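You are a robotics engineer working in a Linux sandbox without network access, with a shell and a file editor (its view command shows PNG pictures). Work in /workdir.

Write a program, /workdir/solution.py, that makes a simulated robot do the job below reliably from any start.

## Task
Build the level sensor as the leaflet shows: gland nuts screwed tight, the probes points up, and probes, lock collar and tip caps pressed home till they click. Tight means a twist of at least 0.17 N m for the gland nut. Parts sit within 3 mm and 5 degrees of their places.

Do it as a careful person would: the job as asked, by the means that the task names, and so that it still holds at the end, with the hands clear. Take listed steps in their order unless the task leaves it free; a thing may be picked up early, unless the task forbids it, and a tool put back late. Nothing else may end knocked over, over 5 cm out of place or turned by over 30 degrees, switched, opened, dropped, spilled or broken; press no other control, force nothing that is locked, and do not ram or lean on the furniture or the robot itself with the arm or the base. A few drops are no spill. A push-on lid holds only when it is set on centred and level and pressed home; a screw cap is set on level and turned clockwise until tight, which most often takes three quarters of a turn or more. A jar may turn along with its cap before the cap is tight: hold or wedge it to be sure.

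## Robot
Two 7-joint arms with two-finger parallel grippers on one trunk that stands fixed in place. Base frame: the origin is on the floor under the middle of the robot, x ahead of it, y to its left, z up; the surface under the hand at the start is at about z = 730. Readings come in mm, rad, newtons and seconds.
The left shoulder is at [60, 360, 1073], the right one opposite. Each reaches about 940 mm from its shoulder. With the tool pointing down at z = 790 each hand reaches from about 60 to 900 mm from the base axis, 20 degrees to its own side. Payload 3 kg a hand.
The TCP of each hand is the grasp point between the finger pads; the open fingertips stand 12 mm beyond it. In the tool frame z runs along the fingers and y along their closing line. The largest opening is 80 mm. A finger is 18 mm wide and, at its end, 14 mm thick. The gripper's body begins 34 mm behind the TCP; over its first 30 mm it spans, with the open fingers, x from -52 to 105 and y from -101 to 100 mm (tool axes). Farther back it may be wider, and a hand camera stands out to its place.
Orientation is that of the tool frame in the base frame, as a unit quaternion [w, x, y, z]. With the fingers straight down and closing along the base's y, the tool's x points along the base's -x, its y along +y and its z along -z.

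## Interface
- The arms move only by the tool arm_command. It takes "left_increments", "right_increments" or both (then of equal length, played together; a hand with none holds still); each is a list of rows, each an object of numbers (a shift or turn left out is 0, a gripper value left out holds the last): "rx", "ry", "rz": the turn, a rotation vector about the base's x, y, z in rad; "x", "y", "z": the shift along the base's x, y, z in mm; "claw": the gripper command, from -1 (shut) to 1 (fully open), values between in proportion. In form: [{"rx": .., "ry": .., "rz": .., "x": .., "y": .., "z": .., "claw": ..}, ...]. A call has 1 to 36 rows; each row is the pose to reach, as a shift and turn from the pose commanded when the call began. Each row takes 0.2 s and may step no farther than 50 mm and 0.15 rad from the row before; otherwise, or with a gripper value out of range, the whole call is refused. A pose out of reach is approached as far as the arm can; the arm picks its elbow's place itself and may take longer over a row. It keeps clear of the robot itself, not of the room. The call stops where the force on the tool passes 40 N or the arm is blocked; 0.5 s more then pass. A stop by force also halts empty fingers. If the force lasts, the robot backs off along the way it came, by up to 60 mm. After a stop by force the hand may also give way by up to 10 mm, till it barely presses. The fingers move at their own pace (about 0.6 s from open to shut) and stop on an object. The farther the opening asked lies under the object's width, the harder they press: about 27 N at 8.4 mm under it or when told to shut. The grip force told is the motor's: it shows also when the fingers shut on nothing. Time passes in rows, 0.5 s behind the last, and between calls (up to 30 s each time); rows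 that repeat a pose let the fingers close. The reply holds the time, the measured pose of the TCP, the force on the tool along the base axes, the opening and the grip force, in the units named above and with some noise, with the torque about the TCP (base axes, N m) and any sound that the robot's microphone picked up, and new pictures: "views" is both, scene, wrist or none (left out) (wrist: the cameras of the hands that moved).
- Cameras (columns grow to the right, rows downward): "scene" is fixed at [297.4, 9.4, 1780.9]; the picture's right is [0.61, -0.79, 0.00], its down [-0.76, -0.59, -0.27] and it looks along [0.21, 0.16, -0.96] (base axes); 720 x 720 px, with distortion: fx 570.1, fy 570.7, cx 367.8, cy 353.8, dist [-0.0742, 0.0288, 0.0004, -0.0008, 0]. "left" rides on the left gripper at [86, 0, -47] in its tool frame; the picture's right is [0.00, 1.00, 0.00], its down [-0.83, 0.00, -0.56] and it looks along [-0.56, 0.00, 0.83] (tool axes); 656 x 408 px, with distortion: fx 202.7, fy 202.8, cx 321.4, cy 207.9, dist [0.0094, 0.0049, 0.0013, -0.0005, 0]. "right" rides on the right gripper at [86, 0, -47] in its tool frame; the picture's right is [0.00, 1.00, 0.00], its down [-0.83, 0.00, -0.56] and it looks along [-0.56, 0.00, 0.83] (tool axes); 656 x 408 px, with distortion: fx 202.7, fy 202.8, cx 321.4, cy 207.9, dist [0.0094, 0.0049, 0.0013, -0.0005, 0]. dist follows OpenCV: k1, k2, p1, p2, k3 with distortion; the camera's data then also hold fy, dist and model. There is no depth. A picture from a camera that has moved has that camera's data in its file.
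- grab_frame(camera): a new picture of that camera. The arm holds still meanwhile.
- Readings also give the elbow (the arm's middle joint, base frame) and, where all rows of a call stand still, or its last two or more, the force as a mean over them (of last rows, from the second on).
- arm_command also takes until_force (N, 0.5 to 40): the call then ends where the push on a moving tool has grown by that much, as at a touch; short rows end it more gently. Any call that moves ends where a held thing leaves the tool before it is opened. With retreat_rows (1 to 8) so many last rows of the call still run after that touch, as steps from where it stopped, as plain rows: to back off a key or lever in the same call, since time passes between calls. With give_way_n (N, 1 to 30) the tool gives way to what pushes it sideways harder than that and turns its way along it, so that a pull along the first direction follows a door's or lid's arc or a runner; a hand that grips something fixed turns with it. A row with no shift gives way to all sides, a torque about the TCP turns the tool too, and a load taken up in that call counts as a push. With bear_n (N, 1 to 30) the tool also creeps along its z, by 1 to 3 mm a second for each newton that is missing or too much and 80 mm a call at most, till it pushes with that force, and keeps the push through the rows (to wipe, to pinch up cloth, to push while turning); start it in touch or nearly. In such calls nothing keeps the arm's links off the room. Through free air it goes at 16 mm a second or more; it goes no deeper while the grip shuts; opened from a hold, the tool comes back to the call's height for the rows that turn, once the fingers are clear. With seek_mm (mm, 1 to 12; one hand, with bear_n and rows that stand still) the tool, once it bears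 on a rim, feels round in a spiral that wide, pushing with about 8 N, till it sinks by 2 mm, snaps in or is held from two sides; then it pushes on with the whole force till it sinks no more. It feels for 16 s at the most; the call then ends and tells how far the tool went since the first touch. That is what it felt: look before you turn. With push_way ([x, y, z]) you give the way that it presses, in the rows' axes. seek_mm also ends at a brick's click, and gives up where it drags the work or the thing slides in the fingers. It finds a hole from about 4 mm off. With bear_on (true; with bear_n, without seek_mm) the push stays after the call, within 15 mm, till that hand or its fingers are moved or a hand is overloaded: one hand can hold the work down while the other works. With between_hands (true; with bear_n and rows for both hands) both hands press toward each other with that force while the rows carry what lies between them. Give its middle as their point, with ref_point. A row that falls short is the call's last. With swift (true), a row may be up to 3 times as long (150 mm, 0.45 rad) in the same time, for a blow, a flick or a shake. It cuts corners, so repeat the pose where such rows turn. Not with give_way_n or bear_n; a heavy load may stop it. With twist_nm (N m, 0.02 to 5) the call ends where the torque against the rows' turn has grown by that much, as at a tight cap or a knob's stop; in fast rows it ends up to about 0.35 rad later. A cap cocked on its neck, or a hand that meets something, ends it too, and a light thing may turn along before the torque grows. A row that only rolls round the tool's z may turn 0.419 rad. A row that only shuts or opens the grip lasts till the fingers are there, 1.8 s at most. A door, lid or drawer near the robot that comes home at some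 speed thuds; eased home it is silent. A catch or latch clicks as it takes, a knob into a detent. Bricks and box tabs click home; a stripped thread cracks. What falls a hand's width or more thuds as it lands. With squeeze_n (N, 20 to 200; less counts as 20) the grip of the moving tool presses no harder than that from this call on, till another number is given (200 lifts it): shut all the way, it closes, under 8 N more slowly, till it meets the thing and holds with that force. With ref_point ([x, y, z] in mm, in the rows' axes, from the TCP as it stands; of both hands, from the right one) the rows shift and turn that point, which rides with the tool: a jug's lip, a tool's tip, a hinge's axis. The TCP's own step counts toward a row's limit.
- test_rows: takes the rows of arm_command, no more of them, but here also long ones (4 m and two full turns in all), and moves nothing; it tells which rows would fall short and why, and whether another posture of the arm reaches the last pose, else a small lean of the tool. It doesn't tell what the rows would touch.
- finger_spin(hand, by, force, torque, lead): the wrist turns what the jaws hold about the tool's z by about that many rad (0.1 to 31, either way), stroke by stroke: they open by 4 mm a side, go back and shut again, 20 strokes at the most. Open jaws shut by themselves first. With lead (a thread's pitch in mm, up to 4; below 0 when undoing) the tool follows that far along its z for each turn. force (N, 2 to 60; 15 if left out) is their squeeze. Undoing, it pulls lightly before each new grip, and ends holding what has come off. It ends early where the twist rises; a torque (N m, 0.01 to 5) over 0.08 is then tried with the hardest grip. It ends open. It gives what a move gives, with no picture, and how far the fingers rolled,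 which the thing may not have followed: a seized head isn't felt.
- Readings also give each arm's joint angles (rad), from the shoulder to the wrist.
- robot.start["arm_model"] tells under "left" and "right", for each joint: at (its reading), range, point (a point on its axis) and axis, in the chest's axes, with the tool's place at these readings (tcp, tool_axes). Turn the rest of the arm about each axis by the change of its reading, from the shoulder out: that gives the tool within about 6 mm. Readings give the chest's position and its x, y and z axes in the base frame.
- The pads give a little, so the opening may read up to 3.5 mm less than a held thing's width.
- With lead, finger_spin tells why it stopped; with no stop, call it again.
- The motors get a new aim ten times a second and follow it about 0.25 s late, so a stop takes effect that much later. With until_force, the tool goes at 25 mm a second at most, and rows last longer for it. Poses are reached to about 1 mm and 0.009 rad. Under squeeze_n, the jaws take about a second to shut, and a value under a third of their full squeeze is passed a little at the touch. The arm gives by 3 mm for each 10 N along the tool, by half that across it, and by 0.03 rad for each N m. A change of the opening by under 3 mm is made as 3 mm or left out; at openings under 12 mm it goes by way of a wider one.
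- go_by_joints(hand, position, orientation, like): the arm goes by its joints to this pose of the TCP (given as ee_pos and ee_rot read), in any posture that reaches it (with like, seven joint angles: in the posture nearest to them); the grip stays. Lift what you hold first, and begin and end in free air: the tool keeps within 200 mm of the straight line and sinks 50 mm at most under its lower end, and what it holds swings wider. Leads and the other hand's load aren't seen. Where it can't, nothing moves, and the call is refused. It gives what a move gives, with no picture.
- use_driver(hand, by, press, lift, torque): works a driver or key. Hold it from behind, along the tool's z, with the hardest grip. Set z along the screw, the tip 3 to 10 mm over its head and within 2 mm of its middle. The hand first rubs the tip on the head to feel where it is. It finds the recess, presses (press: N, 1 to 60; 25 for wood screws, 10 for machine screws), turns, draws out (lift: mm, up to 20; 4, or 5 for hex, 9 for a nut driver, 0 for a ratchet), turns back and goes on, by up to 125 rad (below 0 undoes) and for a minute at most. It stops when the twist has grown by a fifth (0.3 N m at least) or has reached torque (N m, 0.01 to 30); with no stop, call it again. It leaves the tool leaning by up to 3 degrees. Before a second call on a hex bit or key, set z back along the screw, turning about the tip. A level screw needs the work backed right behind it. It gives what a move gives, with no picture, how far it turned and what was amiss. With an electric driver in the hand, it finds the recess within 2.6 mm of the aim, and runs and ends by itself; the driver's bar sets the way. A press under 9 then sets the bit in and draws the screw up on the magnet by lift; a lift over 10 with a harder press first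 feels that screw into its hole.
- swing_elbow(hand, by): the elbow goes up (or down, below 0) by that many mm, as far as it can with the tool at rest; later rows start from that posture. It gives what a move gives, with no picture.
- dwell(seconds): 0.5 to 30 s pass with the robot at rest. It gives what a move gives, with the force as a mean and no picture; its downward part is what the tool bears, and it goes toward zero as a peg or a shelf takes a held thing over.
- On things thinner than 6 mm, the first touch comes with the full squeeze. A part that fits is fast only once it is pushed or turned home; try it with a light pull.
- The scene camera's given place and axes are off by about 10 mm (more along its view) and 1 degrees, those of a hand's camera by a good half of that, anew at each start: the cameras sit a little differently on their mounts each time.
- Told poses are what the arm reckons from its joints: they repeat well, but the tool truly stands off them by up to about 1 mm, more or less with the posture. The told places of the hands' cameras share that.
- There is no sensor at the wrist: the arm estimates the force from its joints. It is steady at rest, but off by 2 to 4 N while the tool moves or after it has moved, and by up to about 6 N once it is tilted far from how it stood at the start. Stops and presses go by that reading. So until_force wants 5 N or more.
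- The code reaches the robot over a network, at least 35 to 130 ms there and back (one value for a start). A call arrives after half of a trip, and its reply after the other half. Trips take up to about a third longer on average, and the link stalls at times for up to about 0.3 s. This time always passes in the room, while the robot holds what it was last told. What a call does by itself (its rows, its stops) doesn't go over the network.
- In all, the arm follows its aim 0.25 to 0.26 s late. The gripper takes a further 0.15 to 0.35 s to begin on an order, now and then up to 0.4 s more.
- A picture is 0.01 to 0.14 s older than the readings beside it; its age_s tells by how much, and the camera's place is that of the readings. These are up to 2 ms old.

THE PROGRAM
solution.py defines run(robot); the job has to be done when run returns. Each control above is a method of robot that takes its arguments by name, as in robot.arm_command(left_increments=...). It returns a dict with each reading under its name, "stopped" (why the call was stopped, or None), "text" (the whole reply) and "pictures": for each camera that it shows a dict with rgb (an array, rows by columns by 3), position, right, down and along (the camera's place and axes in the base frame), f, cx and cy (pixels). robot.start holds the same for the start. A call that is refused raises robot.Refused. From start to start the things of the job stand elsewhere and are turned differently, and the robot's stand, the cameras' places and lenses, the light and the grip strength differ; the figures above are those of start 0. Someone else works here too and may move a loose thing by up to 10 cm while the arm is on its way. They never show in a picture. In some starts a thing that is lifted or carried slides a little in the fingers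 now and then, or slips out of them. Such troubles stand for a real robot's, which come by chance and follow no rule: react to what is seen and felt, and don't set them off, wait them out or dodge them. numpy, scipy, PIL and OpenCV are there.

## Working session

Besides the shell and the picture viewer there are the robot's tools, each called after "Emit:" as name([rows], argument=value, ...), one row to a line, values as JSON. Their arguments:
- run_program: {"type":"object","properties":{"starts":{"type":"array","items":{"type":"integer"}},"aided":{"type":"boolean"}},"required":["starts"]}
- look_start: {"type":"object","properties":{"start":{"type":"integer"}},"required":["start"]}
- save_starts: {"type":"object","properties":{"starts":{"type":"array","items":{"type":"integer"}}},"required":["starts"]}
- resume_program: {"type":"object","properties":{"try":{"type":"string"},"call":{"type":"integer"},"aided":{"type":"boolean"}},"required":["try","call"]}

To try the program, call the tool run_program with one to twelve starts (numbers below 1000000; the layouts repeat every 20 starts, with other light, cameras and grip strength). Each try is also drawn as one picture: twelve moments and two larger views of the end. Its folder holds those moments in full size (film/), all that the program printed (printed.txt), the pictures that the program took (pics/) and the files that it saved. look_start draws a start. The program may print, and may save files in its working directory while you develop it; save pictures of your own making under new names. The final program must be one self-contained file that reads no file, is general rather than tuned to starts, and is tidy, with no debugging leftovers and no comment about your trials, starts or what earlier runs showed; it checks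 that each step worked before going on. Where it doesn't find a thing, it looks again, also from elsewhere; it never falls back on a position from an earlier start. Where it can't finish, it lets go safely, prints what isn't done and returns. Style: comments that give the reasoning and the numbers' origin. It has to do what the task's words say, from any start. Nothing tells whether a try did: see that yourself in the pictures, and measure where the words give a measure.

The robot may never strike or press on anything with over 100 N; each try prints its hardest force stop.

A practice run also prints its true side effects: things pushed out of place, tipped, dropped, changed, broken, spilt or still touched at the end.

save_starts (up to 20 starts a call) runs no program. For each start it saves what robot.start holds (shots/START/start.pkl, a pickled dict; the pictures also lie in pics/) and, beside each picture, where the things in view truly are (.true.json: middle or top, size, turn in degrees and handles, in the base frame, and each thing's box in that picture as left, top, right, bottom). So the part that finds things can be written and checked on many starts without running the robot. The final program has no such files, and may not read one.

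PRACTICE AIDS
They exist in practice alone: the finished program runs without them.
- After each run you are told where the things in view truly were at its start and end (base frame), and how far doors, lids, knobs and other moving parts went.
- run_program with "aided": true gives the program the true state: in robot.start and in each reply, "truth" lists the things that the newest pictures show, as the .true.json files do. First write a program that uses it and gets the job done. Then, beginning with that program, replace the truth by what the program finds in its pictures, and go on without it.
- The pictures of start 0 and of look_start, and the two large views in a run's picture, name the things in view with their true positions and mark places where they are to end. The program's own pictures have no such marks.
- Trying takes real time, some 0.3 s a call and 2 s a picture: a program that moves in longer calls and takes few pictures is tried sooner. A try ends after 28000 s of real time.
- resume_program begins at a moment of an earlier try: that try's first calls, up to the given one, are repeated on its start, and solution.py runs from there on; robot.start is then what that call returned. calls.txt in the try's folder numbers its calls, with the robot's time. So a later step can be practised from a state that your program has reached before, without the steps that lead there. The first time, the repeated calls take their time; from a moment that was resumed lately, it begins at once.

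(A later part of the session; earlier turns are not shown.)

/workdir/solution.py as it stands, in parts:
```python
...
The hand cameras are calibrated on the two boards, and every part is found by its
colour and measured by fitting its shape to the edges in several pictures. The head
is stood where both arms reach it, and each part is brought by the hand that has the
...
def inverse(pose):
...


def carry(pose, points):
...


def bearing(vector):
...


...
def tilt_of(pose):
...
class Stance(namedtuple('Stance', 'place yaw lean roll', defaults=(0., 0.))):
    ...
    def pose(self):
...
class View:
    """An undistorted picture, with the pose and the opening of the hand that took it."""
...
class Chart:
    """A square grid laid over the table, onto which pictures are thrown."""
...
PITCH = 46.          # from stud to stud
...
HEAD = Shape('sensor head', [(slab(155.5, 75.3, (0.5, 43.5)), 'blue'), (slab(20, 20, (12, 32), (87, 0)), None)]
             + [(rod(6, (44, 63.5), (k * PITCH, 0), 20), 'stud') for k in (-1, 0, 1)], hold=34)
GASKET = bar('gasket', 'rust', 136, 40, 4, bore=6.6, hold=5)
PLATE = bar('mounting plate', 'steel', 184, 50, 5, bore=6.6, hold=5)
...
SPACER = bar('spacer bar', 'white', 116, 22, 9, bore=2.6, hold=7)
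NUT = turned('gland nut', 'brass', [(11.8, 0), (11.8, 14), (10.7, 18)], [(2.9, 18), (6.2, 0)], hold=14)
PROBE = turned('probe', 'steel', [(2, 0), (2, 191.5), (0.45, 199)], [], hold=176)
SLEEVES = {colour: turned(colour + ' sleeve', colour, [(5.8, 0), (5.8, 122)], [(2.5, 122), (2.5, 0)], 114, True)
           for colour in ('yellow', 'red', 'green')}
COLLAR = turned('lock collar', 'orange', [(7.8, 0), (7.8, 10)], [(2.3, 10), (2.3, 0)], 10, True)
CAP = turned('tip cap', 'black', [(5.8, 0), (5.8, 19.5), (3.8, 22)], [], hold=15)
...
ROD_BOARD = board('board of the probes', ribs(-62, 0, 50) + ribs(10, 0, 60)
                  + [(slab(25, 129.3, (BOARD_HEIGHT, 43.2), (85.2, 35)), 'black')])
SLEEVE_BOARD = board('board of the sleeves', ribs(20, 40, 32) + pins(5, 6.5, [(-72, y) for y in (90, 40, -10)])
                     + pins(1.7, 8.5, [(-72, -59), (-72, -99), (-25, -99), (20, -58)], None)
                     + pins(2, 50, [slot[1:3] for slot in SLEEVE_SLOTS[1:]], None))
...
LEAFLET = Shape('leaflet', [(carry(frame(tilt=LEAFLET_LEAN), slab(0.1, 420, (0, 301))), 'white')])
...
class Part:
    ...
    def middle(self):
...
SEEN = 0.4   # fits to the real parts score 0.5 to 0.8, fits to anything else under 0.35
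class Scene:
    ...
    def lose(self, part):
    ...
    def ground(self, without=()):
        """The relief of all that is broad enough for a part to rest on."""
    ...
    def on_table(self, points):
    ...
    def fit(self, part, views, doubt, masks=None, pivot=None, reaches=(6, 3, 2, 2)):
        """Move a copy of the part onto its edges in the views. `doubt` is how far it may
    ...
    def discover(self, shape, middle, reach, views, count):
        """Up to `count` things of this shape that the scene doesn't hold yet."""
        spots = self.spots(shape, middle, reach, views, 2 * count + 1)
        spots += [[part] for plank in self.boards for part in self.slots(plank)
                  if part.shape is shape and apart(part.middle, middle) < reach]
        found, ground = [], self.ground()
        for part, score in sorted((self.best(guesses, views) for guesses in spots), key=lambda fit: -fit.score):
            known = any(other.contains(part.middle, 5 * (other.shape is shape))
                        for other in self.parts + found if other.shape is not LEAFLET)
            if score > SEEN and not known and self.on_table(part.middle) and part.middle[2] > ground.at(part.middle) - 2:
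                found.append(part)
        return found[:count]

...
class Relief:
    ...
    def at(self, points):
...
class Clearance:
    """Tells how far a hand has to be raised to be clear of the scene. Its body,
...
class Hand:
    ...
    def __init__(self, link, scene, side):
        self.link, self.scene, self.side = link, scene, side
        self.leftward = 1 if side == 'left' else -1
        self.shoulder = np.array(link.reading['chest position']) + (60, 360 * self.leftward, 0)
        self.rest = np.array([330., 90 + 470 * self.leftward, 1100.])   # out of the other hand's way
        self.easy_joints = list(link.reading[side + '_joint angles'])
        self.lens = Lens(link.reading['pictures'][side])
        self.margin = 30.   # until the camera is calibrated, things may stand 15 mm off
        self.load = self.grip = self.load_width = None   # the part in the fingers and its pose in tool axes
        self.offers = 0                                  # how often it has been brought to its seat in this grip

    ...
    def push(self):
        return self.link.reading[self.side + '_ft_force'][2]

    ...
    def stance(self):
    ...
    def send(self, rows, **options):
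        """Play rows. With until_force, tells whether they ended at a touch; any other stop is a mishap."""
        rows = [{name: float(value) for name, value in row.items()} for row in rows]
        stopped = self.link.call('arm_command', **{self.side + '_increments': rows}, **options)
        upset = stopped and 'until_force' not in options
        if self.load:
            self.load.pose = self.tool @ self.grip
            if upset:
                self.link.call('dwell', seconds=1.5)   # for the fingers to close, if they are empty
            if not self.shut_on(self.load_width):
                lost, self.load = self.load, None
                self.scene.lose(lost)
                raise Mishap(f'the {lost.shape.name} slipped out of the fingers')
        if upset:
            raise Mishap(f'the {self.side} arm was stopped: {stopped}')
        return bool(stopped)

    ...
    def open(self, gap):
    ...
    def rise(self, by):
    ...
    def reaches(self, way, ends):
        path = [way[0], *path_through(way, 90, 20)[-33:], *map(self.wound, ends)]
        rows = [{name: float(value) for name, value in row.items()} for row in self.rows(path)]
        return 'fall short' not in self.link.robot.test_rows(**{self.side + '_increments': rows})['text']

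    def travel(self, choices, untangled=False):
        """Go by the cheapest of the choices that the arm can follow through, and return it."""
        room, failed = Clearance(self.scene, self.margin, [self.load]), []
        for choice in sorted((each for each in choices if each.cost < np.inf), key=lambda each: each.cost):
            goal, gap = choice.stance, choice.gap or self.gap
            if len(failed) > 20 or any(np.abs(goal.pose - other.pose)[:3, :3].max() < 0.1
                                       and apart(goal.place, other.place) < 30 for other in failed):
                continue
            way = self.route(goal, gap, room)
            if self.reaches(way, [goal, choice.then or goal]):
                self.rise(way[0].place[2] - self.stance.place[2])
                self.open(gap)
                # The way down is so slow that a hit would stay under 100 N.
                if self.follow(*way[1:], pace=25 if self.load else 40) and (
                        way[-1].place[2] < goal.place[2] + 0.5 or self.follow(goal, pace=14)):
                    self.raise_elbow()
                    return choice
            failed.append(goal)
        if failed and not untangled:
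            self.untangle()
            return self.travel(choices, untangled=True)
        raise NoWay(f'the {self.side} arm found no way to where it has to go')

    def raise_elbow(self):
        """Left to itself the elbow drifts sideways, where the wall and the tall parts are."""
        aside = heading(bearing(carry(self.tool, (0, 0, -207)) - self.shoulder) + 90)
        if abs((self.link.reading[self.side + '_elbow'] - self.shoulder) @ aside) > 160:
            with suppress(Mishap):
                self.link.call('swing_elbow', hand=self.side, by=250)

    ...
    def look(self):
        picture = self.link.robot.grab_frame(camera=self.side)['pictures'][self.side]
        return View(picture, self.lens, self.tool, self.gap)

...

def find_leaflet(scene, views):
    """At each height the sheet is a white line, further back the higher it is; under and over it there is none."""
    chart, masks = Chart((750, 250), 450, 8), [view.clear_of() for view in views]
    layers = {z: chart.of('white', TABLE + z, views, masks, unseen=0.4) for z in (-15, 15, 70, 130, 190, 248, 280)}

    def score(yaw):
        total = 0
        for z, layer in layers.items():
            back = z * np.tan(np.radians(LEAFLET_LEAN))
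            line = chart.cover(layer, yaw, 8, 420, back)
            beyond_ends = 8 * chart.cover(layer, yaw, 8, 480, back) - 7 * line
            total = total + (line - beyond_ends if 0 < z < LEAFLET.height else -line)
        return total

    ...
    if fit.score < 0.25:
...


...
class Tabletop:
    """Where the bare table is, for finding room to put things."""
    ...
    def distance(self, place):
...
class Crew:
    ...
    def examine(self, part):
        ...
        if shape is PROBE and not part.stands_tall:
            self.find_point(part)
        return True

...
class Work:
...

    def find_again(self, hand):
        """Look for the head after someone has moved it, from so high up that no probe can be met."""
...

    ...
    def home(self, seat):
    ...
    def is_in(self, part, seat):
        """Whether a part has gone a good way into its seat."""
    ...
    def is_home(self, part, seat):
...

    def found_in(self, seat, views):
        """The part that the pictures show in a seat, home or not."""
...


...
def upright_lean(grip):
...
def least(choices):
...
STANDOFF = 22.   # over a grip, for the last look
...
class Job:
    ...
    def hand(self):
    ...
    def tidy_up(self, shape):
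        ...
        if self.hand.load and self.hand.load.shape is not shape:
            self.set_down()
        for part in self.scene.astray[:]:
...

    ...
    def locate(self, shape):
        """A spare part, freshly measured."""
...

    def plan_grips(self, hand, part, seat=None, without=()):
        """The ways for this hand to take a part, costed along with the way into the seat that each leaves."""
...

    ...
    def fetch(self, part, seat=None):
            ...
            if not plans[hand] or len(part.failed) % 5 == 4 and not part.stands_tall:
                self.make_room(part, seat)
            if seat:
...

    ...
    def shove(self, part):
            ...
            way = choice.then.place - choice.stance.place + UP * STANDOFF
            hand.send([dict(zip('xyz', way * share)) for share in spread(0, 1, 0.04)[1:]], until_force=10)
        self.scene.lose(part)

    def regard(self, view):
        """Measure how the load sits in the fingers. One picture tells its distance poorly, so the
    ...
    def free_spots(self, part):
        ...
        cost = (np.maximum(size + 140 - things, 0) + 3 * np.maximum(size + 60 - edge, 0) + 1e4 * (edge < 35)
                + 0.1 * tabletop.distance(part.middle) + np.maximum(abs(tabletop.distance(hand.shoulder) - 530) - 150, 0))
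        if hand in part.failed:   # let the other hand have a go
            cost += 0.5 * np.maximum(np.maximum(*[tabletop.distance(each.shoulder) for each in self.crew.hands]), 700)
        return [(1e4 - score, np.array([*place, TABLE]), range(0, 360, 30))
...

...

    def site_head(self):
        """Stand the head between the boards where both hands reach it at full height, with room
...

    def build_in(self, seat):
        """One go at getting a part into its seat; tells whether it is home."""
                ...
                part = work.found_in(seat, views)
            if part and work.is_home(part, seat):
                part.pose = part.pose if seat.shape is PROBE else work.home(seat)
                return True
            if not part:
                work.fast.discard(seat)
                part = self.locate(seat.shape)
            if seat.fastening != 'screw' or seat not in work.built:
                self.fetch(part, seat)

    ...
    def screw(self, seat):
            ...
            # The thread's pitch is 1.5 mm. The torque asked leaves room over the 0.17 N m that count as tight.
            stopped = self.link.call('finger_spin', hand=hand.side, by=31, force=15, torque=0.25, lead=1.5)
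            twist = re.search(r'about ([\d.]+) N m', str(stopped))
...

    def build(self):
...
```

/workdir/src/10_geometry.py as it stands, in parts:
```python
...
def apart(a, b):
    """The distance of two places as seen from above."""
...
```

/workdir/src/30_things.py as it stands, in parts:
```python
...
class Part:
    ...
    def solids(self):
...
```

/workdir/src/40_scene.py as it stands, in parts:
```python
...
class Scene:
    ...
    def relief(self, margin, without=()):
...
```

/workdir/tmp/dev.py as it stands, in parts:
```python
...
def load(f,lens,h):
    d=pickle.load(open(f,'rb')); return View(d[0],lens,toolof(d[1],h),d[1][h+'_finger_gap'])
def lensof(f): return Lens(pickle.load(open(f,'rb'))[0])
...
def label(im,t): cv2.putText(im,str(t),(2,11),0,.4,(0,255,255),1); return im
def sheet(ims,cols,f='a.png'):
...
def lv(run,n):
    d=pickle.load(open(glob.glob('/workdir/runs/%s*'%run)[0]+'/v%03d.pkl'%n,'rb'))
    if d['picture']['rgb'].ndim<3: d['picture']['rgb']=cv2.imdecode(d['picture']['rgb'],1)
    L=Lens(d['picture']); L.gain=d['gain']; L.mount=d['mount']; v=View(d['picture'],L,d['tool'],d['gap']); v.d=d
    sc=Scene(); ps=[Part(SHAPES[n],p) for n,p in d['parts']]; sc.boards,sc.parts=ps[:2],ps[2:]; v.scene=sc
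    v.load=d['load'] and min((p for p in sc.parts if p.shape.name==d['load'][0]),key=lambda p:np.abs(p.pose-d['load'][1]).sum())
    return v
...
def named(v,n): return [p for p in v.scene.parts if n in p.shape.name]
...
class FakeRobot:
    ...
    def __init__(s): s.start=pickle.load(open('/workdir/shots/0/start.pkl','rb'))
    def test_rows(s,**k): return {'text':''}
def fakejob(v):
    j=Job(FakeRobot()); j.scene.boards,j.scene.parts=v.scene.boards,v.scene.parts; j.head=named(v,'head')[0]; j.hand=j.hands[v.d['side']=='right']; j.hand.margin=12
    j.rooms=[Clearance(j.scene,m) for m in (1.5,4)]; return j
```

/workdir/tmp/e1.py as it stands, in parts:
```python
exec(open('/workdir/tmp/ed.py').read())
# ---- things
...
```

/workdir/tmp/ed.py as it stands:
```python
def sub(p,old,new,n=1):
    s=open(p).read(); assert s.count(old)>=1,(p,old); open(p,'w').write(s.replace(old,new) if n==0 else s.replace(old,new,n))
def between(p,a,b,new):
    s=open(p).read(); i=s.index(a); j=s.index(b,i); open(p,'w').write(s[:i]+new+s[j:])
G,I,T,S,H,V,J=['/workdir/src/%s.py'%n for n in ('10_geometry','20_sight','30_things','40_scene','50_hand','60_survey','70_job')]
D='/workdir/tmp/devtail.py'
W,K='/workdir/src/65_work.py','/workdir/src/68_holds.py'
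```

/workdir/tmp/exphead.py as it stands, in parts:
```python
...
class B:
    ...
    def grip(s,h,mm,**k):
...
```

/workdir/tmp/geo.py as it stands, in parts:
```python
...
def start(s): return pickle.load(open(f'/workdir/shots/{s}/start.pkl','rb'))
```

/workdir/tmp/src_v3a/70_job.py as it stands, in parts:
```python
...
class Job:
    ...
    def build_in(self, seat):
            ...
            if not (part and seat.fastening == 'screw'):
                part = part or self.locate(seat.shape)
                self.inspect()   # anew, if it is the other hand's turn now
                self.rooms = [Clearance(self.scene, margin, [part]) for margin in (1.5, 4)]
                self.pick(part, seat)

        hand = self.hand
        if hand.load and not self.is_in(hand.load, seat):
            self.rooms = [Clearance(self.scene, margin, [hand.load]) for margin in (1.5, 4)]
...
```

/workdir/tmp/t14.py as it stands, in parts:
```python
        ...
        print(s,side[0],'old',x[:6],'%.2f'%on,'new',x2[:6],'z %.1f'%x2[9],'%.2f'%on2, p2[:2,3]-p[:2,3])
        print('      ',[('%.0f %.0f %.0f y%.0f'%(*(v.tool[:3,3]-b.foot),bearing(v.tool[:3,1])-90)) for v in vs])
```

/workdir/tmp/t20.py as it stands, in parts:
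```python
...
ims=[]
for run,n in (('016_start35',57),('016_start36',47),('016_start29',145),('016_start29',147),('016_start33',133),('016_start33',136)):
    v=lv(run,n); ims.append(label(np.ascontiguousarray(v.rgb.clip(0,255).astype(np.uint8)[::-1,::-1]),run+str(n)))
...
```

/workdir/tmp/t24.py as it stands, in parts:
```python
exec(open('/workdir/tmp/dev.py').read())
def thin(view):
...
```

```bash
cd /workdir; cat > tmp/e3.py <<'EOF'
exec(open('/workdir/tmp/ed.py').read())
sub(J,"""            if part and work.is_home(part, seat):
                part.pose = part.pose if seat.shape is PROBE else work.home(seat)
                return True
            if not part:
                work.fast.discard(seat)
                part = self.locate(seat.shape)
""","""            part = part or self.locate(seat.shape)
            if not work.is_in(part, seat):
                work.fast.discard(seat)
            elif work.is_home(work.built.setdefault(seat, part), seat):
                part.pose = part.pose if seat.shape is PROBE else work.home(seat)
                return True
""")
sub(J,"""until_force=10)
        self.scene.lose(part)
""","""until_force=10)
        hand.rise(part.shape.width + STANDOFF)
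        self.scene.lose(part)
""")
sub(J,"""                + 0.1 * tabletop.distance(part.middle) + np.maximum(abs(tabletop.distance(hand.shoulder) - 530) - 150, 0))
""","""                + np.maximum(abs(tabletop.distance(hand.shoulder) - 530) - 150, 0)
                + 0.1 * tabletop.distance(part.middle))
""")
sub(S,"""            if score > SEEN and not known and self.on_table(part.middle) and part.middle[2] > ground.at(part.middle) - 2:
""","""            possible = self.on_table(part.middle) and part.middle[2] > ground.at(part.middle) - 2
            if score > SEEN and possible and not known:
""")
EOF
python tmp/e3.py
cat > tmp/devtail.py <<'EOF'


# ======== DEV ========
import pickle as _pk, time as _tm, traceback as _tb, random as _rd
np.set_printoptions(suppress=True, precision=1, linewidth=200)
_LOG = open('log.txt', 'w'); _ST = dict(n=0, pic=0, job=None, truth=[], drop=None, drops={})
def _log(*a):
    j = _ST['job']
    print('%6.1f #%d' % (j.link.reading['time_s'] if j else 0, _ST['n']), *a, file=_LOG, flush=True)
def _P(p): return '%s %s t%.0f' % (p.shape.name, p.middle, tilt_of(p.pose))
def _T(p):
    key = p.shape.name.split()[-1]
    c = [t for t in _ST['truth'] if key in t['name']]
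    if not c: return ''
    t = min(c, key=lambda t: np.linalg.norm(p.middle - t['centre']))
    return 'err %s truetilt %s' % (p.middle - t['centre'], t['tilt'])
class _Robot:
    def __init__(s, r): s._r = r; s.start = r.start; s.Refused = r.Refused
    def __getattr__(s, name):
        def f(**k):
            _ST['n'] += 1
            j = _ST['job']; h = k.get('hand') or ('left' if 'left_increments' in k else 'right')
            if name == 'arm_command' and _ST['drop'] is not None and j.hand.load and 'until_force' not in k:
                rows = k[h + '_increments']
                if not any('claw' in r for r in rows):
                    if _ST['drop'] < len(rows):
                        i = _ST['drop']; rows = rows[:i] + [dict(r, claw=min((j.hand.gap + 8) / 40 - 1, 1)) for r in (rows + rows[-1:] * 3)[i:i + 3]]
                        getattr(s._r, name)(**{h + '_increments': rows[:36]}); _ST['n'] += 1; _ST['drop'] = None
                        r = dict(getattr(s._r, name)(**{h + '_increments': [{'claw': -1.}]}), stopped='INJECTED: the held thing left the tool')
                        _log('    INJECTED DROP', j.hand.load.shape.name, r[h + '_ee_pos']); return r
                    _ST['drop'] -= len(rows)
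            r = getattr(s._r, name)(**k)
            if name == 'grab_frame': _ST['truth'] = r.get('truth') or []
            elif name == 'test_rows':
                if 'fall short' in r['text']: _log('   test:', r['text'][:170])
            elif r['stopped'] or r.get('heard') or name in ('finger_spin', 'swing_elbow'):
                _log('   ', name, np.round(k.get('until_force', 0)), r[h + '_ee_pos'], r[h + '_ft_force'], r[h + '_finger_gap'], str(r['stopped']).replace('the force on the tool changed by as much as was asked', 'TOUCH#').split('#')[0][:150], r.get('heard', ''), r.get('fingers rolled', ''))
            return r
        return f
def _wrap(cls, name, after=None, before=None):
    old = getattr(cls, name)
    def new(self, *a, **k):
        if before: before(self, *a, **k)
        try: r = old(self, *a, **k)
        except Mishap as m:
            if not getattr(m, 'told', 0): m.told = 1; _log('MISHAP in', name, m)
            raise
        if after: after(self, r, *a, **k)
        return r
    setattr(cls, name, new)
def _look(self):
    r = self.link.robot.grab_frame(camera=self.side); p = r['pictures'][self.side]; _ST['pic'] += 1
    j = _ST['job']
    _pk.dump(dict(picture=dict(p, rgb=cv2.imencode('.png', p['rgb'])[1]), tool=self.tool, gap=self.gap, side=self.side, gain=self.lens.gain, mount=self.lens.mount, truth=r.get('truth'), table=j.scene.table,
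                  parts=[(q.shape.name, q.pose) for q in j.scene.boards + j.scene.parts], load=self.load and (self.load.shape.name, self.load.pose)), open('v%03d.pkl' % _ST['pic'], 'wb'))
    s = self.stance; _log('  look v%03d' % _ST['pic'], self.side, s.place, '%.0f %.0f' % (s.yaw, s.lean), 'q', np.array(self.link.reading[self.side + '_joint angles']))
    return View(p, self.lens, self.tool, self.gap)
Hand.look = _look
_wrap(Crew, 'survey', lambda s, r: _log('SURVEY', [h.lens.mount for h in s.hands], s.scene.table.ravel(), *['\n     ' + _P(p) for p in s.scene.parts if p.shape.small or p.shape in (HEAD, LEAFLET)], 'astray', len(s.scene.astray)))
_wrap(Job, 'build_in', lambda s, r, seat: r and _log('DONE', seat), lambda s, seat: _log('==', seat, 'go', s.goes, 'DOUBTED' * (seat in s.work.doubted)))
_wrap(Job, 'site_head', None, lambda s: _log('== site', s.goes))
_wrap(Scene, 'best', lambda s, r, *a, **k: _log('  best %.2f' % r.score, _P(r.part), _T(r.part)))
_wrap(Work, 'track', lambda s, r, v: _log('  track', r, s.head.foot, '%.1f' % bearing(s.head.pose[:, 0]), [carry(inverse(s.head.pose), carry(p.pose, (0, 0, 199))) for p in s.built.values() if p.shape is PROBE]))
_wrap(Work, 'found_in', lambda s, r, seat, v: _log('  found_in', r and (carry(inverse(s.head.pose), r.foot) - (seat.stud * PITCH, 0, seat.foot), 't%.1f' % tilt_of(r.pose), _T(r)), 'clicks', s.link.snaps, s.link.pops))
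def _after_take(s, r, p, w):
    _log('  take', _P(p), s.side, 'gap', s.gap, 'stance', s.stance.place, '%.0f %.0f %.0f' % s.stance[1:], 'grip', s.grip[:3, 3], 'up %.0f' % upright_lean(s.grip))
    key = p.shape.name.split()[-1]; n = _ST['drops'].get(key, 0)
    _ST['drop'] = None
    if p not in _ST['job'].work.built.values() and n < _MOST and _ST['rd'].random() < _DROP.get(key, _DROP.get('*', 0)):
        _ST['drop'] = _ST['rd'].randrange(1, 26); _ST['drops'][key] = n + 1
_wrap(Hand, 'take', _after_take)
def _before_regard(s, v): _ST['grip'] = s.hand.grip; _ST['fits'] = []
def _after_regard(s, r, v):
    f = _ST.pop('fits'); n = (len(f) - 1) // 3
    _log('  regard steady %.2f z %.2f free %.2f' % (f[0].score, max([x.score for x in f[1:1 + min(n, 9)]] + [0]), max([x.score for x in f[1 + min(n, 9):]] + [0])), 'dfoot', s.hand.grip[:3, 3] - _ST['grip'][:3, 3], 'dlean %.1f' % (upright_lean(s.hand.grip) - upright_lean(_ST['grip'])), _T(s.hand.load))
_wrap(Job, 'regard', _after_regard, _before_regard)
def _after_fit(s, r, part, views, *a, **k):
    if 'fits' in _ST: _ST['fits'].append(r)
    else:
        who = [f.name for f in _tb.extract_stack(limit=4)[:2]]
        if who[1] in ('pick', 'track', 'find_leaflet', 'find_point'): _log('    fit(%s) %.2f' % (who[1], r.score), part.shape.name, 'd', r.part.middle - part.middle, 'axis %.0f' % bearing(r.part.axis) if who[1] == 'find_point' else '')
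_wrap(Scene, 'fit', _after_fit)
for _c, _ns in ((Job, ('pick', 'offer', 'set_down', 'lay', 'click', 'screw', 'make_room', 'shove')), (Crew, ('search',)), (Work, ('find_again',))):
    for _n in _ns: _wrap(_c, _n, None, (lambda n: lambda s, *a, **k: _log(' ', n, *[_P(x) for x in a if isinstance(x, Part)], k or ''))(_n))
_wrap(Job, 'plan_grips', lambda s, r, hand, part, *a: _log('  plan', hand.side, part.shape.name, len(r), '%.0f' % least(r)))
_wrap(Hand, 'untangle', None, lambda s: _log('  UNTANGLE', s.side))
_wrap(Hand, 'follow', lambda s, r, *a, **k: r or _log('  FELL SHORT', s.stance.place, a[-1].place))
_wrap(Hand, 'release', lambda s, r: _log('  release', s.stance.place, '%.0f %.0f' % s.stance[1:3]))
_init = Job.__init__
def _new_init(s, r): _init(s, r); _ST['job'] = s
Job.__init__ = _new_init
_SH = [HEAD, GASKET, PLATE, SPACER, NUT, PROBE, COLLAR, CAP, LEAFLET, ROD_BOARD, SLEEVE_BOARD, *SLEEVES.values()]
_CL = [Part, Scene, Tabletop, Chart, Seat]
def _ids(j): return _SH + _CL + j.crew.hands
def _save(s, seat):
    if s.goes or seat in s.work.doubted: return
    ids = _ids(s)
    class PK(_pk.Pickler):
        def persistent_id(_, o):
            for i, x in enumerate(ids):
                if o is x: return i
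    w = {k: v for k, v in s.work.__dict__.items() if k not in ('link', 'scene')}
    PK(open('state%02d.pkl' % _ALL.index(seat), 'wb')).dump(dict(scene=s.scene.__dict__, work=w, top={k: v for k, v in s.crew.tabletop.__dict__.items() if k in ('bare', 'corners')}, sounds=(s.link.snaps, s.link.pops), side=s.hand.side,
        hands=[(h.lens.gain, h.lens.mount, h.easy_joints) for h in s.crew.hands], t=s.link.reading['time_s'], n=_ST['n']))
    _log('STATE', _ALL.index(seat))
_wrap(Job, 'build_in', None, _save)
_ALL = SEATS[:]
def _restore(robot, f):
    robot.start = dict(robot.start, pictures={h: robot.grab_frame(camera=h)['pictures'][h] for h in ('left', 'right')})
    def stock(s):
        ids = _ids(s)
        class UP_(_pk.Unpickler):
            def persistent_load(_, i): return ids[i]
        st = UP_(open(f, 'rb')).load()
        s.scene.__dict__.update(st['scene']); s.work = Work(s.link, s.scene, None); s.work.__dict__.update(st['work']); s.link.snaps, s.link.pops = st['sounds']
        s.crew.tabletop = t = Tabletop.__new__(Tabletop); t.__dict__.update(st['top']); t.scene, t.chart = s.scene, Chart((600, 250), 800, 5); t.cells = np.dstack([t.chart.xy, np.zeros(t.chart.xy.shape[:2])])
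        for h, (g, m, q) in zip(s.crew.hands, st['hands']): h.lens.gain, h.lens.mount, h.easy_joints, h.margin = g, m, q, 12.
        s.crew.hand = s.crew.hands[st['side'] == 'right']
        return True
    Job.take_stock, Job.site_head = stock, lambda s: True
_run = run
def run(robot):
    global SEATS
    _ST['rd'] = _rd.Random(int(abs(robot.start['pictures']['scene']['rgb'].astype(float).sum())) + _SEED)
    robot = _Robot(robot)
    if _STATE: _restore(robot, _STATE)
    SEATS = SEATS[:_LIMIT]
    try: _run(robot)
    except Exception:
        _log(_tb.format_exc()); raise
    _log('END')
EOF
cat > tmp/build.py <<'EOF'
# build.py [limit [drop-dict [most [statefile]]]]
import glob,sys
s=''.join(open(f).read() for f in sorted(glob.glob('/workdir/src/*.py')))
a=sys.argv[1:]+[None]*4
if a[0]: s+=open('/workdir/tmp/devtail.py').read()+'_LIMIT = %s\n_DROP = %s\n_MOST = %s\n_STATE = %r\n_SEED = 0\n'%(a[0],a[1] or '{}',a[2] or 1,a[3])
open('/workdir/solution.py','w').write(s); compile(s,'s','exec'); print(len(s.split('\n')),'lines')
EOF
python - <<'EOF'
import re
p='/workdir/tmp/dev.py'; s=open(p).read()
s=s[:s.index('def fakejob')]+'''def fakejob(v):
    j=Job(FakeRobot()); j.scene.boards,j.scene.parts=v.scene.boards,v.scene.parts; j.work=Work(j.link,j.scene,named(v,'head')[0]); j.crew.hand=j.crew.hands[v.d['side']=='right']
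    for h in j.crew.hands: h.margin=12
    j.scene.table=v.d.get('table',np.array([[250.,-400],[1100,850]]))
    for seat in SEATS:
        try: hm=j.work.home(seat)
        except Exception: break
        for p in j.scene.parts:
            if p.shape is seat.shape and np.linalg.norm(p.foot-hm[:3,3])<6: j.work.built[seat]=p
    j.rooms=[Clearance(j.scene,m) for m in (1.5,4)]; return j
'''
s=s.replace("v.scene=sc\n","v.scene=sc; sc.table=d.get('table',sc.table)\n")
open(p,'w').write(s)
EOF
python tmp/build.py 17; cat > tmp/t30.py <<'EOF'
exec(open('/workdir/tmp/dev.py').read())
for run,n,name in (('016_start35',57,'nut'),('016_start36',47,'nut'),('016_start29',145,'cap'),('016_start33',133,'cap'),('016_start31',20,'plate'),('016_start31',14,'gasket'),('016_start31',60,'probe')):
    v=lv(run,n); j=fakejob(v)
    seat=[s for s in SEATS if name in s.shape.name and s not in j.work.built]
    if not seat: print(run,'no seat'); continue
    seat=seat[0]
    for p in named(v,name):
        if p in j.work.built.values(): continue
        j.rooms=[Clearance(j.scene,m,[p]) for m in (1.5,4)]
        for h in j.crew.hands:
            t=time.time()
            try: c=j.plan_grips(h,p,seat)
            except Exception as e: print('err',repr(e)); continue
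            b=min(c,key=lambda c:c.cost) if c else None
            print(run,p.shape.name,p.middle,'t%.0f'%tilt_of(p.pose),h.side,len(c),'%.1fs'%(time.time()-t),b and ('%.0f'%b.cost,b.then.place-p.middle,'%.0f %.0f %.0f'%b.then[1:],b.gap,b.width))
EOF
python tmp/t30.py
```

```text
2133 lines
016_start35 gland nut [ 733.97 -134.54  748.  ] t0 left 0 0.1s None
016_start35 gland nut [ 733.97 -134.54  748.  ] t0 right 0 0.2s None
016_start36 gland nut [727.76 -91.51 748.  ] t0 left 0 0.1s None
016_start36 gland nut [727.76 -91.51 748.  ] t0 right 0 0.2s None
016_start29 tip cap [ 563.97 -109.34  744.8 ] t90 left 72 0.3s ('164', array([ 2.16, -0.24,  9.71]), '174 12 0', np.float64(34.0), np.float64(22.0))
016_start29 tip cap [ 563.97 -109.34  744.8 ] t90 right 72 0.4s ('164', array([-3.81,  0.42,  8.61]), '174 12 0', np.float64(34.0), np.float64(22.0))
016_start29 tip cap [ 455.82 -185.51  735.8 ] t90 left 6 0.4s ('197', array([-0.05, -4.63, 10.5 ]), '269 -20 0', np.float64(30.0), np.float64(22.0))
016_start29 tip cap [ 455.82 -185.51  735.8 ] t90 right 10 0.5s ('209', array([-0.04, -3.65, 10.19]), '449 36 0', np.float64(30.0), np.float64(22.0))
016_start33 tip cap [ 603.23 -111.45  735.8 ] t90 left 38 0.3s ('149', array([ 2.96, -0.49,  6.9 ]), '171 0 0', np.float64(34.0), np.float64(22.0))
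016_start33 tip cap [ 603.23 -111.45  735.8 ] t90 right 59 0.4s ('149', array([ 2.96, -0.49,  6.9 ]), '171 0 0', np.float64(34.0), np.float64(22.0))
016_start33 tip cap [ 442.73 -239.41  739.43] t124 left 347 0.4s ('68', array([-0.19,  0.35, 13.42]), '119 -12 0', np.float64(19.6), np.float64(11.6))
016_start33 tip cap [ 442.73 -239.41  739.43] t124 right 469 0.6s ('179', array([-0.04, -0.61, 12.94]), '105 -20 0', np.float64(27.857825362554152), np.float64(11.6))
016_start31 mounting plate [564.93 515.57 753.5 ] t0 left 46 0.1s ('141', array([  0.12, -58.88,   6.5 ]), '-90 0 0', np.float64(62.0), np.float64(50.0))
016_start31 mounting plate [564.93 515.57 753.5 ] t0 right 0 0.0s None
016_start31 gasket [492.93 515.43 753.  ] t0 left 84 0.1s ('11', array([0., 0., 7.]), '-90 0 0', np.float64(52.0), np.float64(40.0))
016_start31 gasket [492.93 515.43 753.  ] t0 right 0 0.0s None
016_start31 probe [502.62 165.2  913.28] t0 left 273 0.2s ('1', array([-0.1,  0.5, 80.5]), '290 0 0', np.float64(16.0), np.float64(4.0))
016_start31 probe [502.62 165.2  913.28] t0 right 230 0.2s ('1', array([-0.1,  0.5, 80.5]), '100 0 0', np.float64(16.0), np.float64(4.0))
016_start31 probe [639.86 550.71 842.5 ] t0 left 743 0.5s ('80', array([ 0. ,  0. , 80.5]), '330 0 0', np.float64(16.0), np.float64(4.0))
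016_start31 probe [639.86 550.71 842.5 ] t0 right 0 0.0s None
016_start31 probe [639.76 600.71 842.5 ] t0 left 685 0.5s ('80', array([ 0. ,  0. , 80.5]), '340 0 0', np.float64(16.0), np.float64(4.0))
016_start31 probe [639.76 600.71 842.5 ] t0 right 0 0.0s None
```

```bash
cd /workdir; cat > tmp/t31.py <<'EOF'
exec(open('/workdir/tmp/dev.py').read())
ims=[]
for run,n,name in (('016_start35',57,'nut'),('016_start36',47,'nut'),('016_start29',145,'cap'),('016_start33',133,'cap')):
    v=lv(run,n); j=fakejob(v)
    print(run,[str(s) for s in j.work.built][-3:])
    for p in named(v,name):
        if p in j.work.built.values(): continue
        r=j.scene.relief(0.5,[p]); c=np.round(p.middle[:2]-r.CORNER).astype(int)
        im=r.top[c[0]-60:c[0]+60,c[1]-60:c[1]+60]; im=np.dstack([np.sqrt((im-730)/140).clip(0,1)*255]*3).astype(np.uint8)
        im=cv2.resize(im,None,fx=2.5,fy=2.5,interpolation=0)
        h=cv2.convexHull((((p.solids[0][:,:2]-r.CORNER-c+60)*2.5)[:,::-1]).astype(np.int32)); cv2.polylines(im,[h],True,(255,0,0))
        ims.append(label(np.ascontiguousarray(im[::-1,::-1]),run+str(p.middle.round())))
        c=j.plan_grips(j.crew.right,p)
        for b in sorted(c,key=lambda c:c.cost)[:2]: print('  ',p.middle,'%.0f'%b.cost,b.then.place-p.middle,'%.0f %.0f %.0f'%b.then[1:],b.gap,b.width)
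        if not c:
            o=[q for q in j.scene.parts if q is not p and apart(q.middle,p.middle)<160]
            for q in o: print('   without',q.shape.name,q.middle,least(j.plan_grips(j.crew.right,p,None,[q])))
            print('   all',least(j.plan_grips(j.crew.right,p,None,o)))
sheet(ims,3)
EOF
python tmp/t31.py
```

```text
016_start35 ['mounting plate', 'gland nut at the cable gland', 'gland nut in the middle']
   without spacer bar [ 625.13 -115.56  755.5 ] inf
   without green sleeve [ 695.12 -135.57  800.  ] 5.910899079721365
   without yellow sleeve [ 695.11 -190.57  800.  ] 38.741214287802286
   without red sleeve [ 695.09 -245.57  800.  ] inf
   without tip cap [ 621.69 -235.83  744.8 ] inf
   without tip cap [ 753.35 -208.69  735.8 ] inf
   all 5.353801248463921
016_start36 ['mounting plate', 'gland nut at the cable gland', 'gland nut in the middle']
   without spacer bar [625.62 -64.75 755.5 ] inf
   without green sleeve [695.68 -84.54 800.  ] 6.5749799445459765
   without yellow sleeve [ 695.85 -139.54  800.  ] inf
   without red sleeve [ 696.01 -194.54  800.  ] inf
   without tip cap [ 625.21 -211.08  744.8 ] inf
   all 5.241029840467001
016_start29 ['spacer bar', 'lock collar in the middle', 'tip cap at the cable gland']
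   [ 563.97 -109.34  744.8 ] 83 [-3.81  0.42  8.61] -6 -12 0 34.0 22.0
   [ 563.97 -109.34  744.8 ] 84 [-0.83  0.09  9.71] -6 -12 0 34.0 22.0
   [ 455.82 -185.51  735.8 ] 101 [-0.07 -6.    6.9 ] 449 0 0 27.0 22.0
   [ 455.82 -185.51  735.8 ] 109 [-0.06 -5.17 11.74] 449 12 0 30.0 22.0
016_start33 ['spacer bar', 'lock collar in the middle', 'tip cap at the cable gland']
   [ 603.23 -111.45  735.8 ] 70 [ 2.96 -0.49  6.9 ] 171 0 0 34.0 22.0
   [ 603.23 -111.45  735.8 ] 72 [ 5.92 -0.98  6.9 ] 171 0 0 34.0 22.0
   [ 442.73 -239.41  739.43] 30 [-3.33  5.97 12.27] 119 0 0 19.6 11.6
   [ 442.73 -239.41  739.43] 32 [-3.33  5.97 12.27] 133 0 0 27.857825362554152 11.6
```

View /workdir/tmp/a.png

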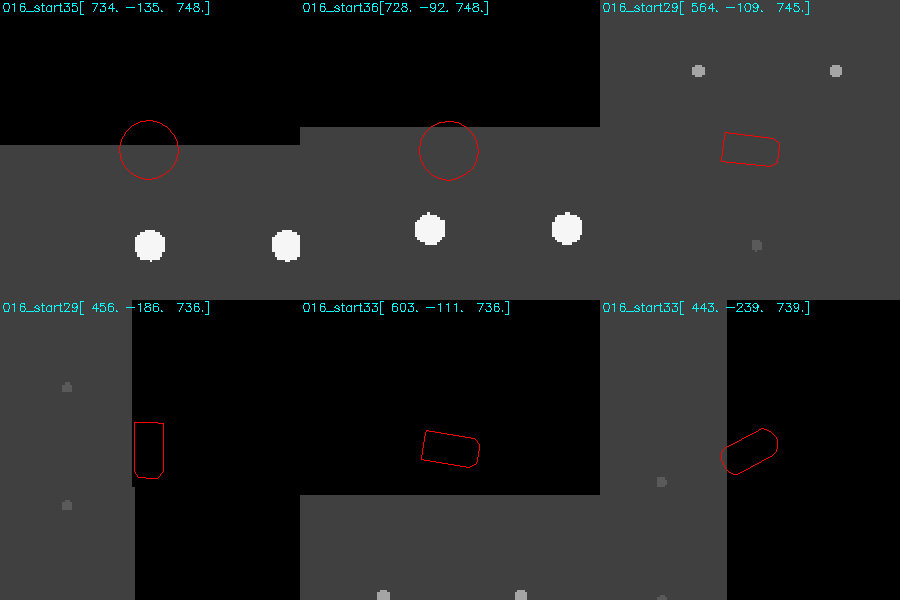

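```bash
cd /workdir; python tmp/build.py 17
```

```text
2133 lines
```

Emit:
run_program(starts=[23,25,29,35], aided=true)

```text
start 23: the program ran to its end; ended at 1991 s after 1269 calls; force stops 0; side effects: none; picture: runs/017_start23/film.png
truly, at the start (base frame, mm): sensor head middle [666.0, 179.0, 762.0], turned 1.0 degrees; flange gasket middle [493.0, 465.0, 753.0], turned -90.0 degrees; mounting plate middle [565.0, 465.0, 753.0], turned -90.0 degrees; yellow sleeve middle [640.0, -186.0, 800.0], turned -87.0 degrees; red sleeve middle [642.0, -241.0, 800.0], turned -87.0 degrees; green sleeve middle [637.0, -132.0, 800.0], turned -87.0 degrees; spacer bar middle [566.0, -115.0, 755.0], turned -87.0 degrees; gland nut middle [485.0, -133.0, 748.0], turned -78.0 degrees; ground probe middle [639.0, 550.0, 842.0], turned -90.0 degrees; tip cap middle [673.0, -197.0, 745.0], turned 100.0 degrees; gland nut middle [710.0, -53.0, 739.0], turned 26.0 degrees; ground probe middle [640.0, 500.0, 842.0], turned -90.0 degrees; tip cap middle [395.0, -267.0, 736.0], turned -29.0 degrees; gland nut middle [599.0, -269.0, 748.0], turned -109.0 degrees; ground probe middle [640.0, 450.0, 842.0], turned -90.0 degrees; tip cap middle [406.0, -191.0, 736.0], turned 179.0 degrees
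truly, at the end (base frame, mm): sensor head middle [484.0, 109.0, 762.0], turned 0.0 degrees; mounting plate middle [475.0, 109.0, 780.0], turned 1.0 degrees; yellow sleeve middle [429.0, 109.0, 862.0], turned -29.0 degrees; red sleeve middle [475.0, 109.0, 862.0], turned -30.0 degrees; green sleeve middle [521.0, 109.0, 862.0], turned -90.0 degrees; spacer bar middle [475.0, 109.0, 927.0], turned 0.0 degrees; gland nut middle [521.0, 109.0, 792.0], turned -114.0 degrees; ground probe middle [429.0, 109.0, 865.0], turned -162.0 degrees; tip cap middle [429.0, 109.0, 960.0], turned 143.0 degrees; gland nut middle [475.0, 109.0, 792.0], turned 136.0 degrees; tip cap middle [475.0, 109.0, 960.0], turned -34.0 degrees; gland nut middle [429.0, 109.0, 792.0], turned -89.0 degrees; ground probe middle [521.0, 109.0, 865.0], turned -125.0 degrees; tip cap middle [521.0, 109.0, 960.0], turned -142.0 degrees; lock collar middle [475.0, 109.0, 938.0], turned 50.0 degrees; rod board middle [555.0, 465.0, 751.0], turned -90.0 degrees
Trying again: the sensor head is not in sight.
Trying again: the sensor head is not in sight.
Trying again: the sensor head is not in sight.
Trying again: the sensor head is not in sight.
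Trying again: the sensor head is not in sight.
Trying again: the sensor head is not in sight.
Trying again: the sensor head is not in sight.
Trying again: the probe slipped out of the fingers.
Trying again: the tip cap slipped out of the fingers.
The level sensor is built.

start 25: the program ran to its end; ended at 1571 s after 822 calls; force stops 0; side effects: none; picture: runs/017_start25/film.png
truly, at the start (base frame, mm): sensor head middle [632.0, 216.0, 762.0], turned 162.0 degrees; flange gasket middle [543.0, 565.0, 753.0], turned -90.0 degrees; mounting plate middle [615.0, 565.0, 753.0], turned -90.0 degrees; yellow sleeve middle [695.0, -90.0, 800.0], turned -90.0 degrees; red sleeve middle [695.0, -145.0, 800.0], turned -90.0 degrees; green sleeve middle [695.0, -35.0, 800.0], turned -90.0 degrees; spacer bar middle [625.0, -15.0, 755.0], turned -90.0 degrees; gland nut middle [759.0, 3.0, 739.0], turned 49.0 degrees; ground probe middle [689.0, 650.0, 842.0], turned -90.0 degrees; tip cap middle [533.0, -115.0, 750.0], turned -90.0 degrees; gland nut middle [575.0, 18.0, 748.0], turned 45.0 degrees; ground probe middle [689.0, 600.0, 842.0], turned -90.0 degrees; tip cap middle [634.0, -157.0, 745.0], turned -90.0 degrees; gland nut middle [487.0, -143.0, 748.0], turned -5.0 degrees; ground probe middle [689.0, 550.0, 842.0], turned -90.0 degrees; tip cap middle [486.0, -56.0, 745.0], turned 92.0 degrees
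truly, at the end (base frame, mm): sensor head middle [514.0, 140.0, 762.0], turned 177.0 degrees; flange gasket middle [524.0, 139.0, 776.0], turned -2.0 degrees; mounting plate middle [523.0, 138.0, 780.0], turned -3.0 degrees; yellow sleeve middle [570.0, 138.0, 862.0], turned -34.0 degrees; red sleeve middle [524.0, 140.0, 862.0], turned -102.0 degrees; green sleeve middle [478.0, 142.0, 862.0], turned -42.0 degrees; spacer bar middle [524.0, 140.0, 927.0], turned -3.0 degrees; gland nut middle [524.0, 139.0, 792.0], turned 158.0 degrees; ground probe middle [570.0, 137.0, 865.0], turned -122.0 degrees; tip cap middle [524.0, 139.0, 960.0], turned -83.0 degrees; gland nut middle [478.0, 142.0, 792.0], turned 92.0 degrees; ground probe middle [524.0, 139.0, 865.0], turned -165.0 degrees; tip cap middle [570.0, 137.0, 960.0], turned -34.0 degrees; gland nut middle [570.0, 137.0, 792.0], turned 30.0 degrees; ground probe middle [478.0, 142.0, 865.0], turned -165.0 degrees; tip cap middle [478.0, 142.0, 960.0], turned 127.0 degrees
The level sensor is built.

start 29: the program ran to its end; ended at 1556 s after 941 calls; force stops 1, the hardest at 40 N; side effects: none; picture: runs/017_start29/film.png
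truly, at the start (base frame, mm): sensor head middle [527.0, 227.0, 762.0], turned -152.0 degrees; flange gasket middle [435.0, 566.0, 753.0], turned -92.0 degrees; mounting plate middle [507.0, 564.0, 753.0], turned -92.0 degrees; yellow sleeve middle [595.0, -90.0, 800.0], turned -90.0 degrees; red sleeve middle [595.0, -145.0, 800.0], turned -90.0 degrees; green sleeve middle [595.0, -35.0, 800.0], turned -90.0 degrees; spacer bar middle [525.0, -15.0, 755.0], turned -90.0 degrees; gland nut middle [374.0, 82.0, 742.0], turned -153.0 degrees; ground probe middle [584.0, 647.0, 842.0], turned -92.0 degrees; tip cap middle [564.0, -110.0, 745.0], turned 178.0 degrees; gland nut middle [376.0, -24.0, 748.0], turned 137.0 degrees; ground probe middle [583.0, 597.0, 842.0], turned -92.0 degrees; tip cap middle [456.0, -186.0, 736.0], turned -91.0 degrees; gland nut middle [508.0, -143.0, 748.0], turned 17.0 degrees; ground probe middle [582.0, 547.0, 842.0], turned -92.0 degrees; tip cap middle [489.0, -64.0, 745.0], turned 94.0 degrees
truly, at the end (base frame, mm): sensor head middle [411.0, 211.0, 762.0], turned 180.0 degrees; flange gasket middle [421.0, 212.0, 776.0], turned 0.0 degrees; mounting plate middle [420.0, 211.0, 780.0], turned 1.0 degrees; yellow sleeve middle [466.0, 212.0, 862.0], turned -82.0 degrees; red sleeve middle [420.0, 212.0, 862.0], turned -41.0 degrees; green sleeve middle [374.0, 212.0, 862.0], turned -39.0 degrees; spacer bar middle [420.0, 211.0, 927.0], turned -1.0 degrees; gland nut middle [374.0, 211.0, 792.0], turned 47.0 degrees; ground probe middle [466.0, 211.0, 865.0], turned -163.0 degrees; tip cap middle [466.0, 211.0, 960.0], turned -17.0 degrees; gland nut middle [420.0, 211.0, 792.0], turned 178.0 degrees; ground probe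 middle [420.0, 211.0, 865.0], turned -152.0 degrees; tip cap middle [420.0, 211.0, 960.0], turned -90.0 degrees; gland nut middle [466.0, 211.0, 792.0], turned 77.0 degrees; ground probe middle [374.0, 212.0, 865.0], turned -165.0 degrees; tip cap middle [374.0, 211.0, 960.0], turned -143.0 degrees
Trying again: the sensor head is not in sight.
Trying again: the sensor head is not in sight.
The level sensor is built.

start 35: the program ran to its end; ended at 1701 s after 1098 calls; force stops 0; side effects: none; picture: runs/017_start35/film.png
truly, at the start (base frame, mm): sensor head middle [648.0, 229.0, 762.0], turned 40.0 degrees; flange gasket middle [543.0, 465.0, 753.0], turned -90.0 degrees; mounting plate middle [615.0, 465.0, 753.0], turned -90.0 degrees; yellow sleeve middle [695.0, -190.0, 800.0], turned -90.0 degrees; red sleeve middle [695.0, -245.0, 800.0], turned -90.0 degrees; green sleeve middle [695.0, -135.0, 800.0], turned -90.0 degrees; spacer bar middle [625.0, -115.0, 755.0], turned -90.0 degrees; gland nut middle [456.0, -41.0, 739.0], turned 98.0 degrees; ground probe middle [689.0, 550.0, 842.0], turned -90.0 degrees; tip cap middle [589.0, -217.0, 745.0], turned 17.0 degrees; gland nut middle [734.0, -134.0, 748.0], turned 23.0 degrees; ground probe middle [689.0, 500.0, 842.0], turned -90.0 degrees; tip cap middle [753.0, -208.0, 736.0], turned 13.0 degrees; gland nut middle [491.0, -173.0, 748.0], turned -15.0 degrees; ground probe middle [689.0, 450.0, 842.0], turned -90.0 degrees; tip cap middle [622.0, -235.0, 745.0], turned -56.0 degrees
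truly, at the end (base frame, mm): sensor head middle [537.0, 136.0, 762.0], turned 1.0 degrees; flange gasket middle [527.0, 135.0, 776.0], turned 1.0 degrees; mounting plate middle [528.0, 135.0, 780.0], turned 1.0 degrees; yellow sleeve middle [482.0, 135.0, 862.0], turned -157.0 degrees; red sleeve middle [528.0, 136.0, 862.0], turned -33.0 degrees; green sleeve middle [574.0, 137.0, 862.0], turned -141.0 degrees; spacer bar middle [524.0, 188.0, 734.0], turned 5.0 degrees; gland nut middle [574.0, 136.0, 792.0], turned -178.0 degrees; ground probe middle [482.0, 135.0, 865.0], turned -164.0 degrees; tip cap middle [590.0, -215.0, 745.0], turned 53.0 degrees; gland nut middle [482.0, 135.0, 792.0], turned 122.0 degrees; ground probe middle [528.0, 137.0, 866.0], turned -149.0 degrees; tip cap middle [753.0, -208.0, 736.0], turned 13.0 degrees; gland nut middle [528.0, 135.0, 792.0], turned 28.0 degrees; ground probe middle [574.0, 137.0, 865.0], turned -138.0 degrees; tip cap middle [624.0, -236.0, 745.0], turned -16.0 degrees
Trying again: the sensor head is not in sight.
Trying again: the gland nut was hard to get at.
Trying again: the probe on the outer stud did not click.
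Trying again: the probe slipped out of the fingers.
Trying again: the yellow sleeve slipped out of the fingers.
Trying again: the spacer bar slipped out of the fingers.
Trying again: the spacer bar is not where it was.
Trying again: the left arm found no way to where it has to go.
Trying again: the left arm found no way to where it has to go.
Trying again: the left arm found no way to where it has to go.
Trying again: the left arm found no way to where it has to go.
Trying again: the left arm found no way to where it has to go.
Trying again: the left arm found no way to where it has to go.
Trying again: the left arm found no way to where it has to go.
Trying again: the left arm found no way to where it has to go.
Trying again: the left arm found no way to where it has to go.
Trying again: the left arm found no way to where it has to go.
Trying again: the left arm found no way to where it has to go.
Trying again: the left arm found no way to where it has to go.
Trying again: the left arm found no way to where it has to go.
Trying again: the left arm found no way to where it has to go.
Trying again: the left arm found no way to where it has to go.
Trying again: the left arm found no way to where it has to go.
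Trying again: the left arm found no way to where it has to go.
Trying again: the left arm found no way to where it has to go.
Not done: spacer bar; lock collar in the middle; tip cap at the cable gland; tip cap in the middle; tip cap on the outer stud.
```

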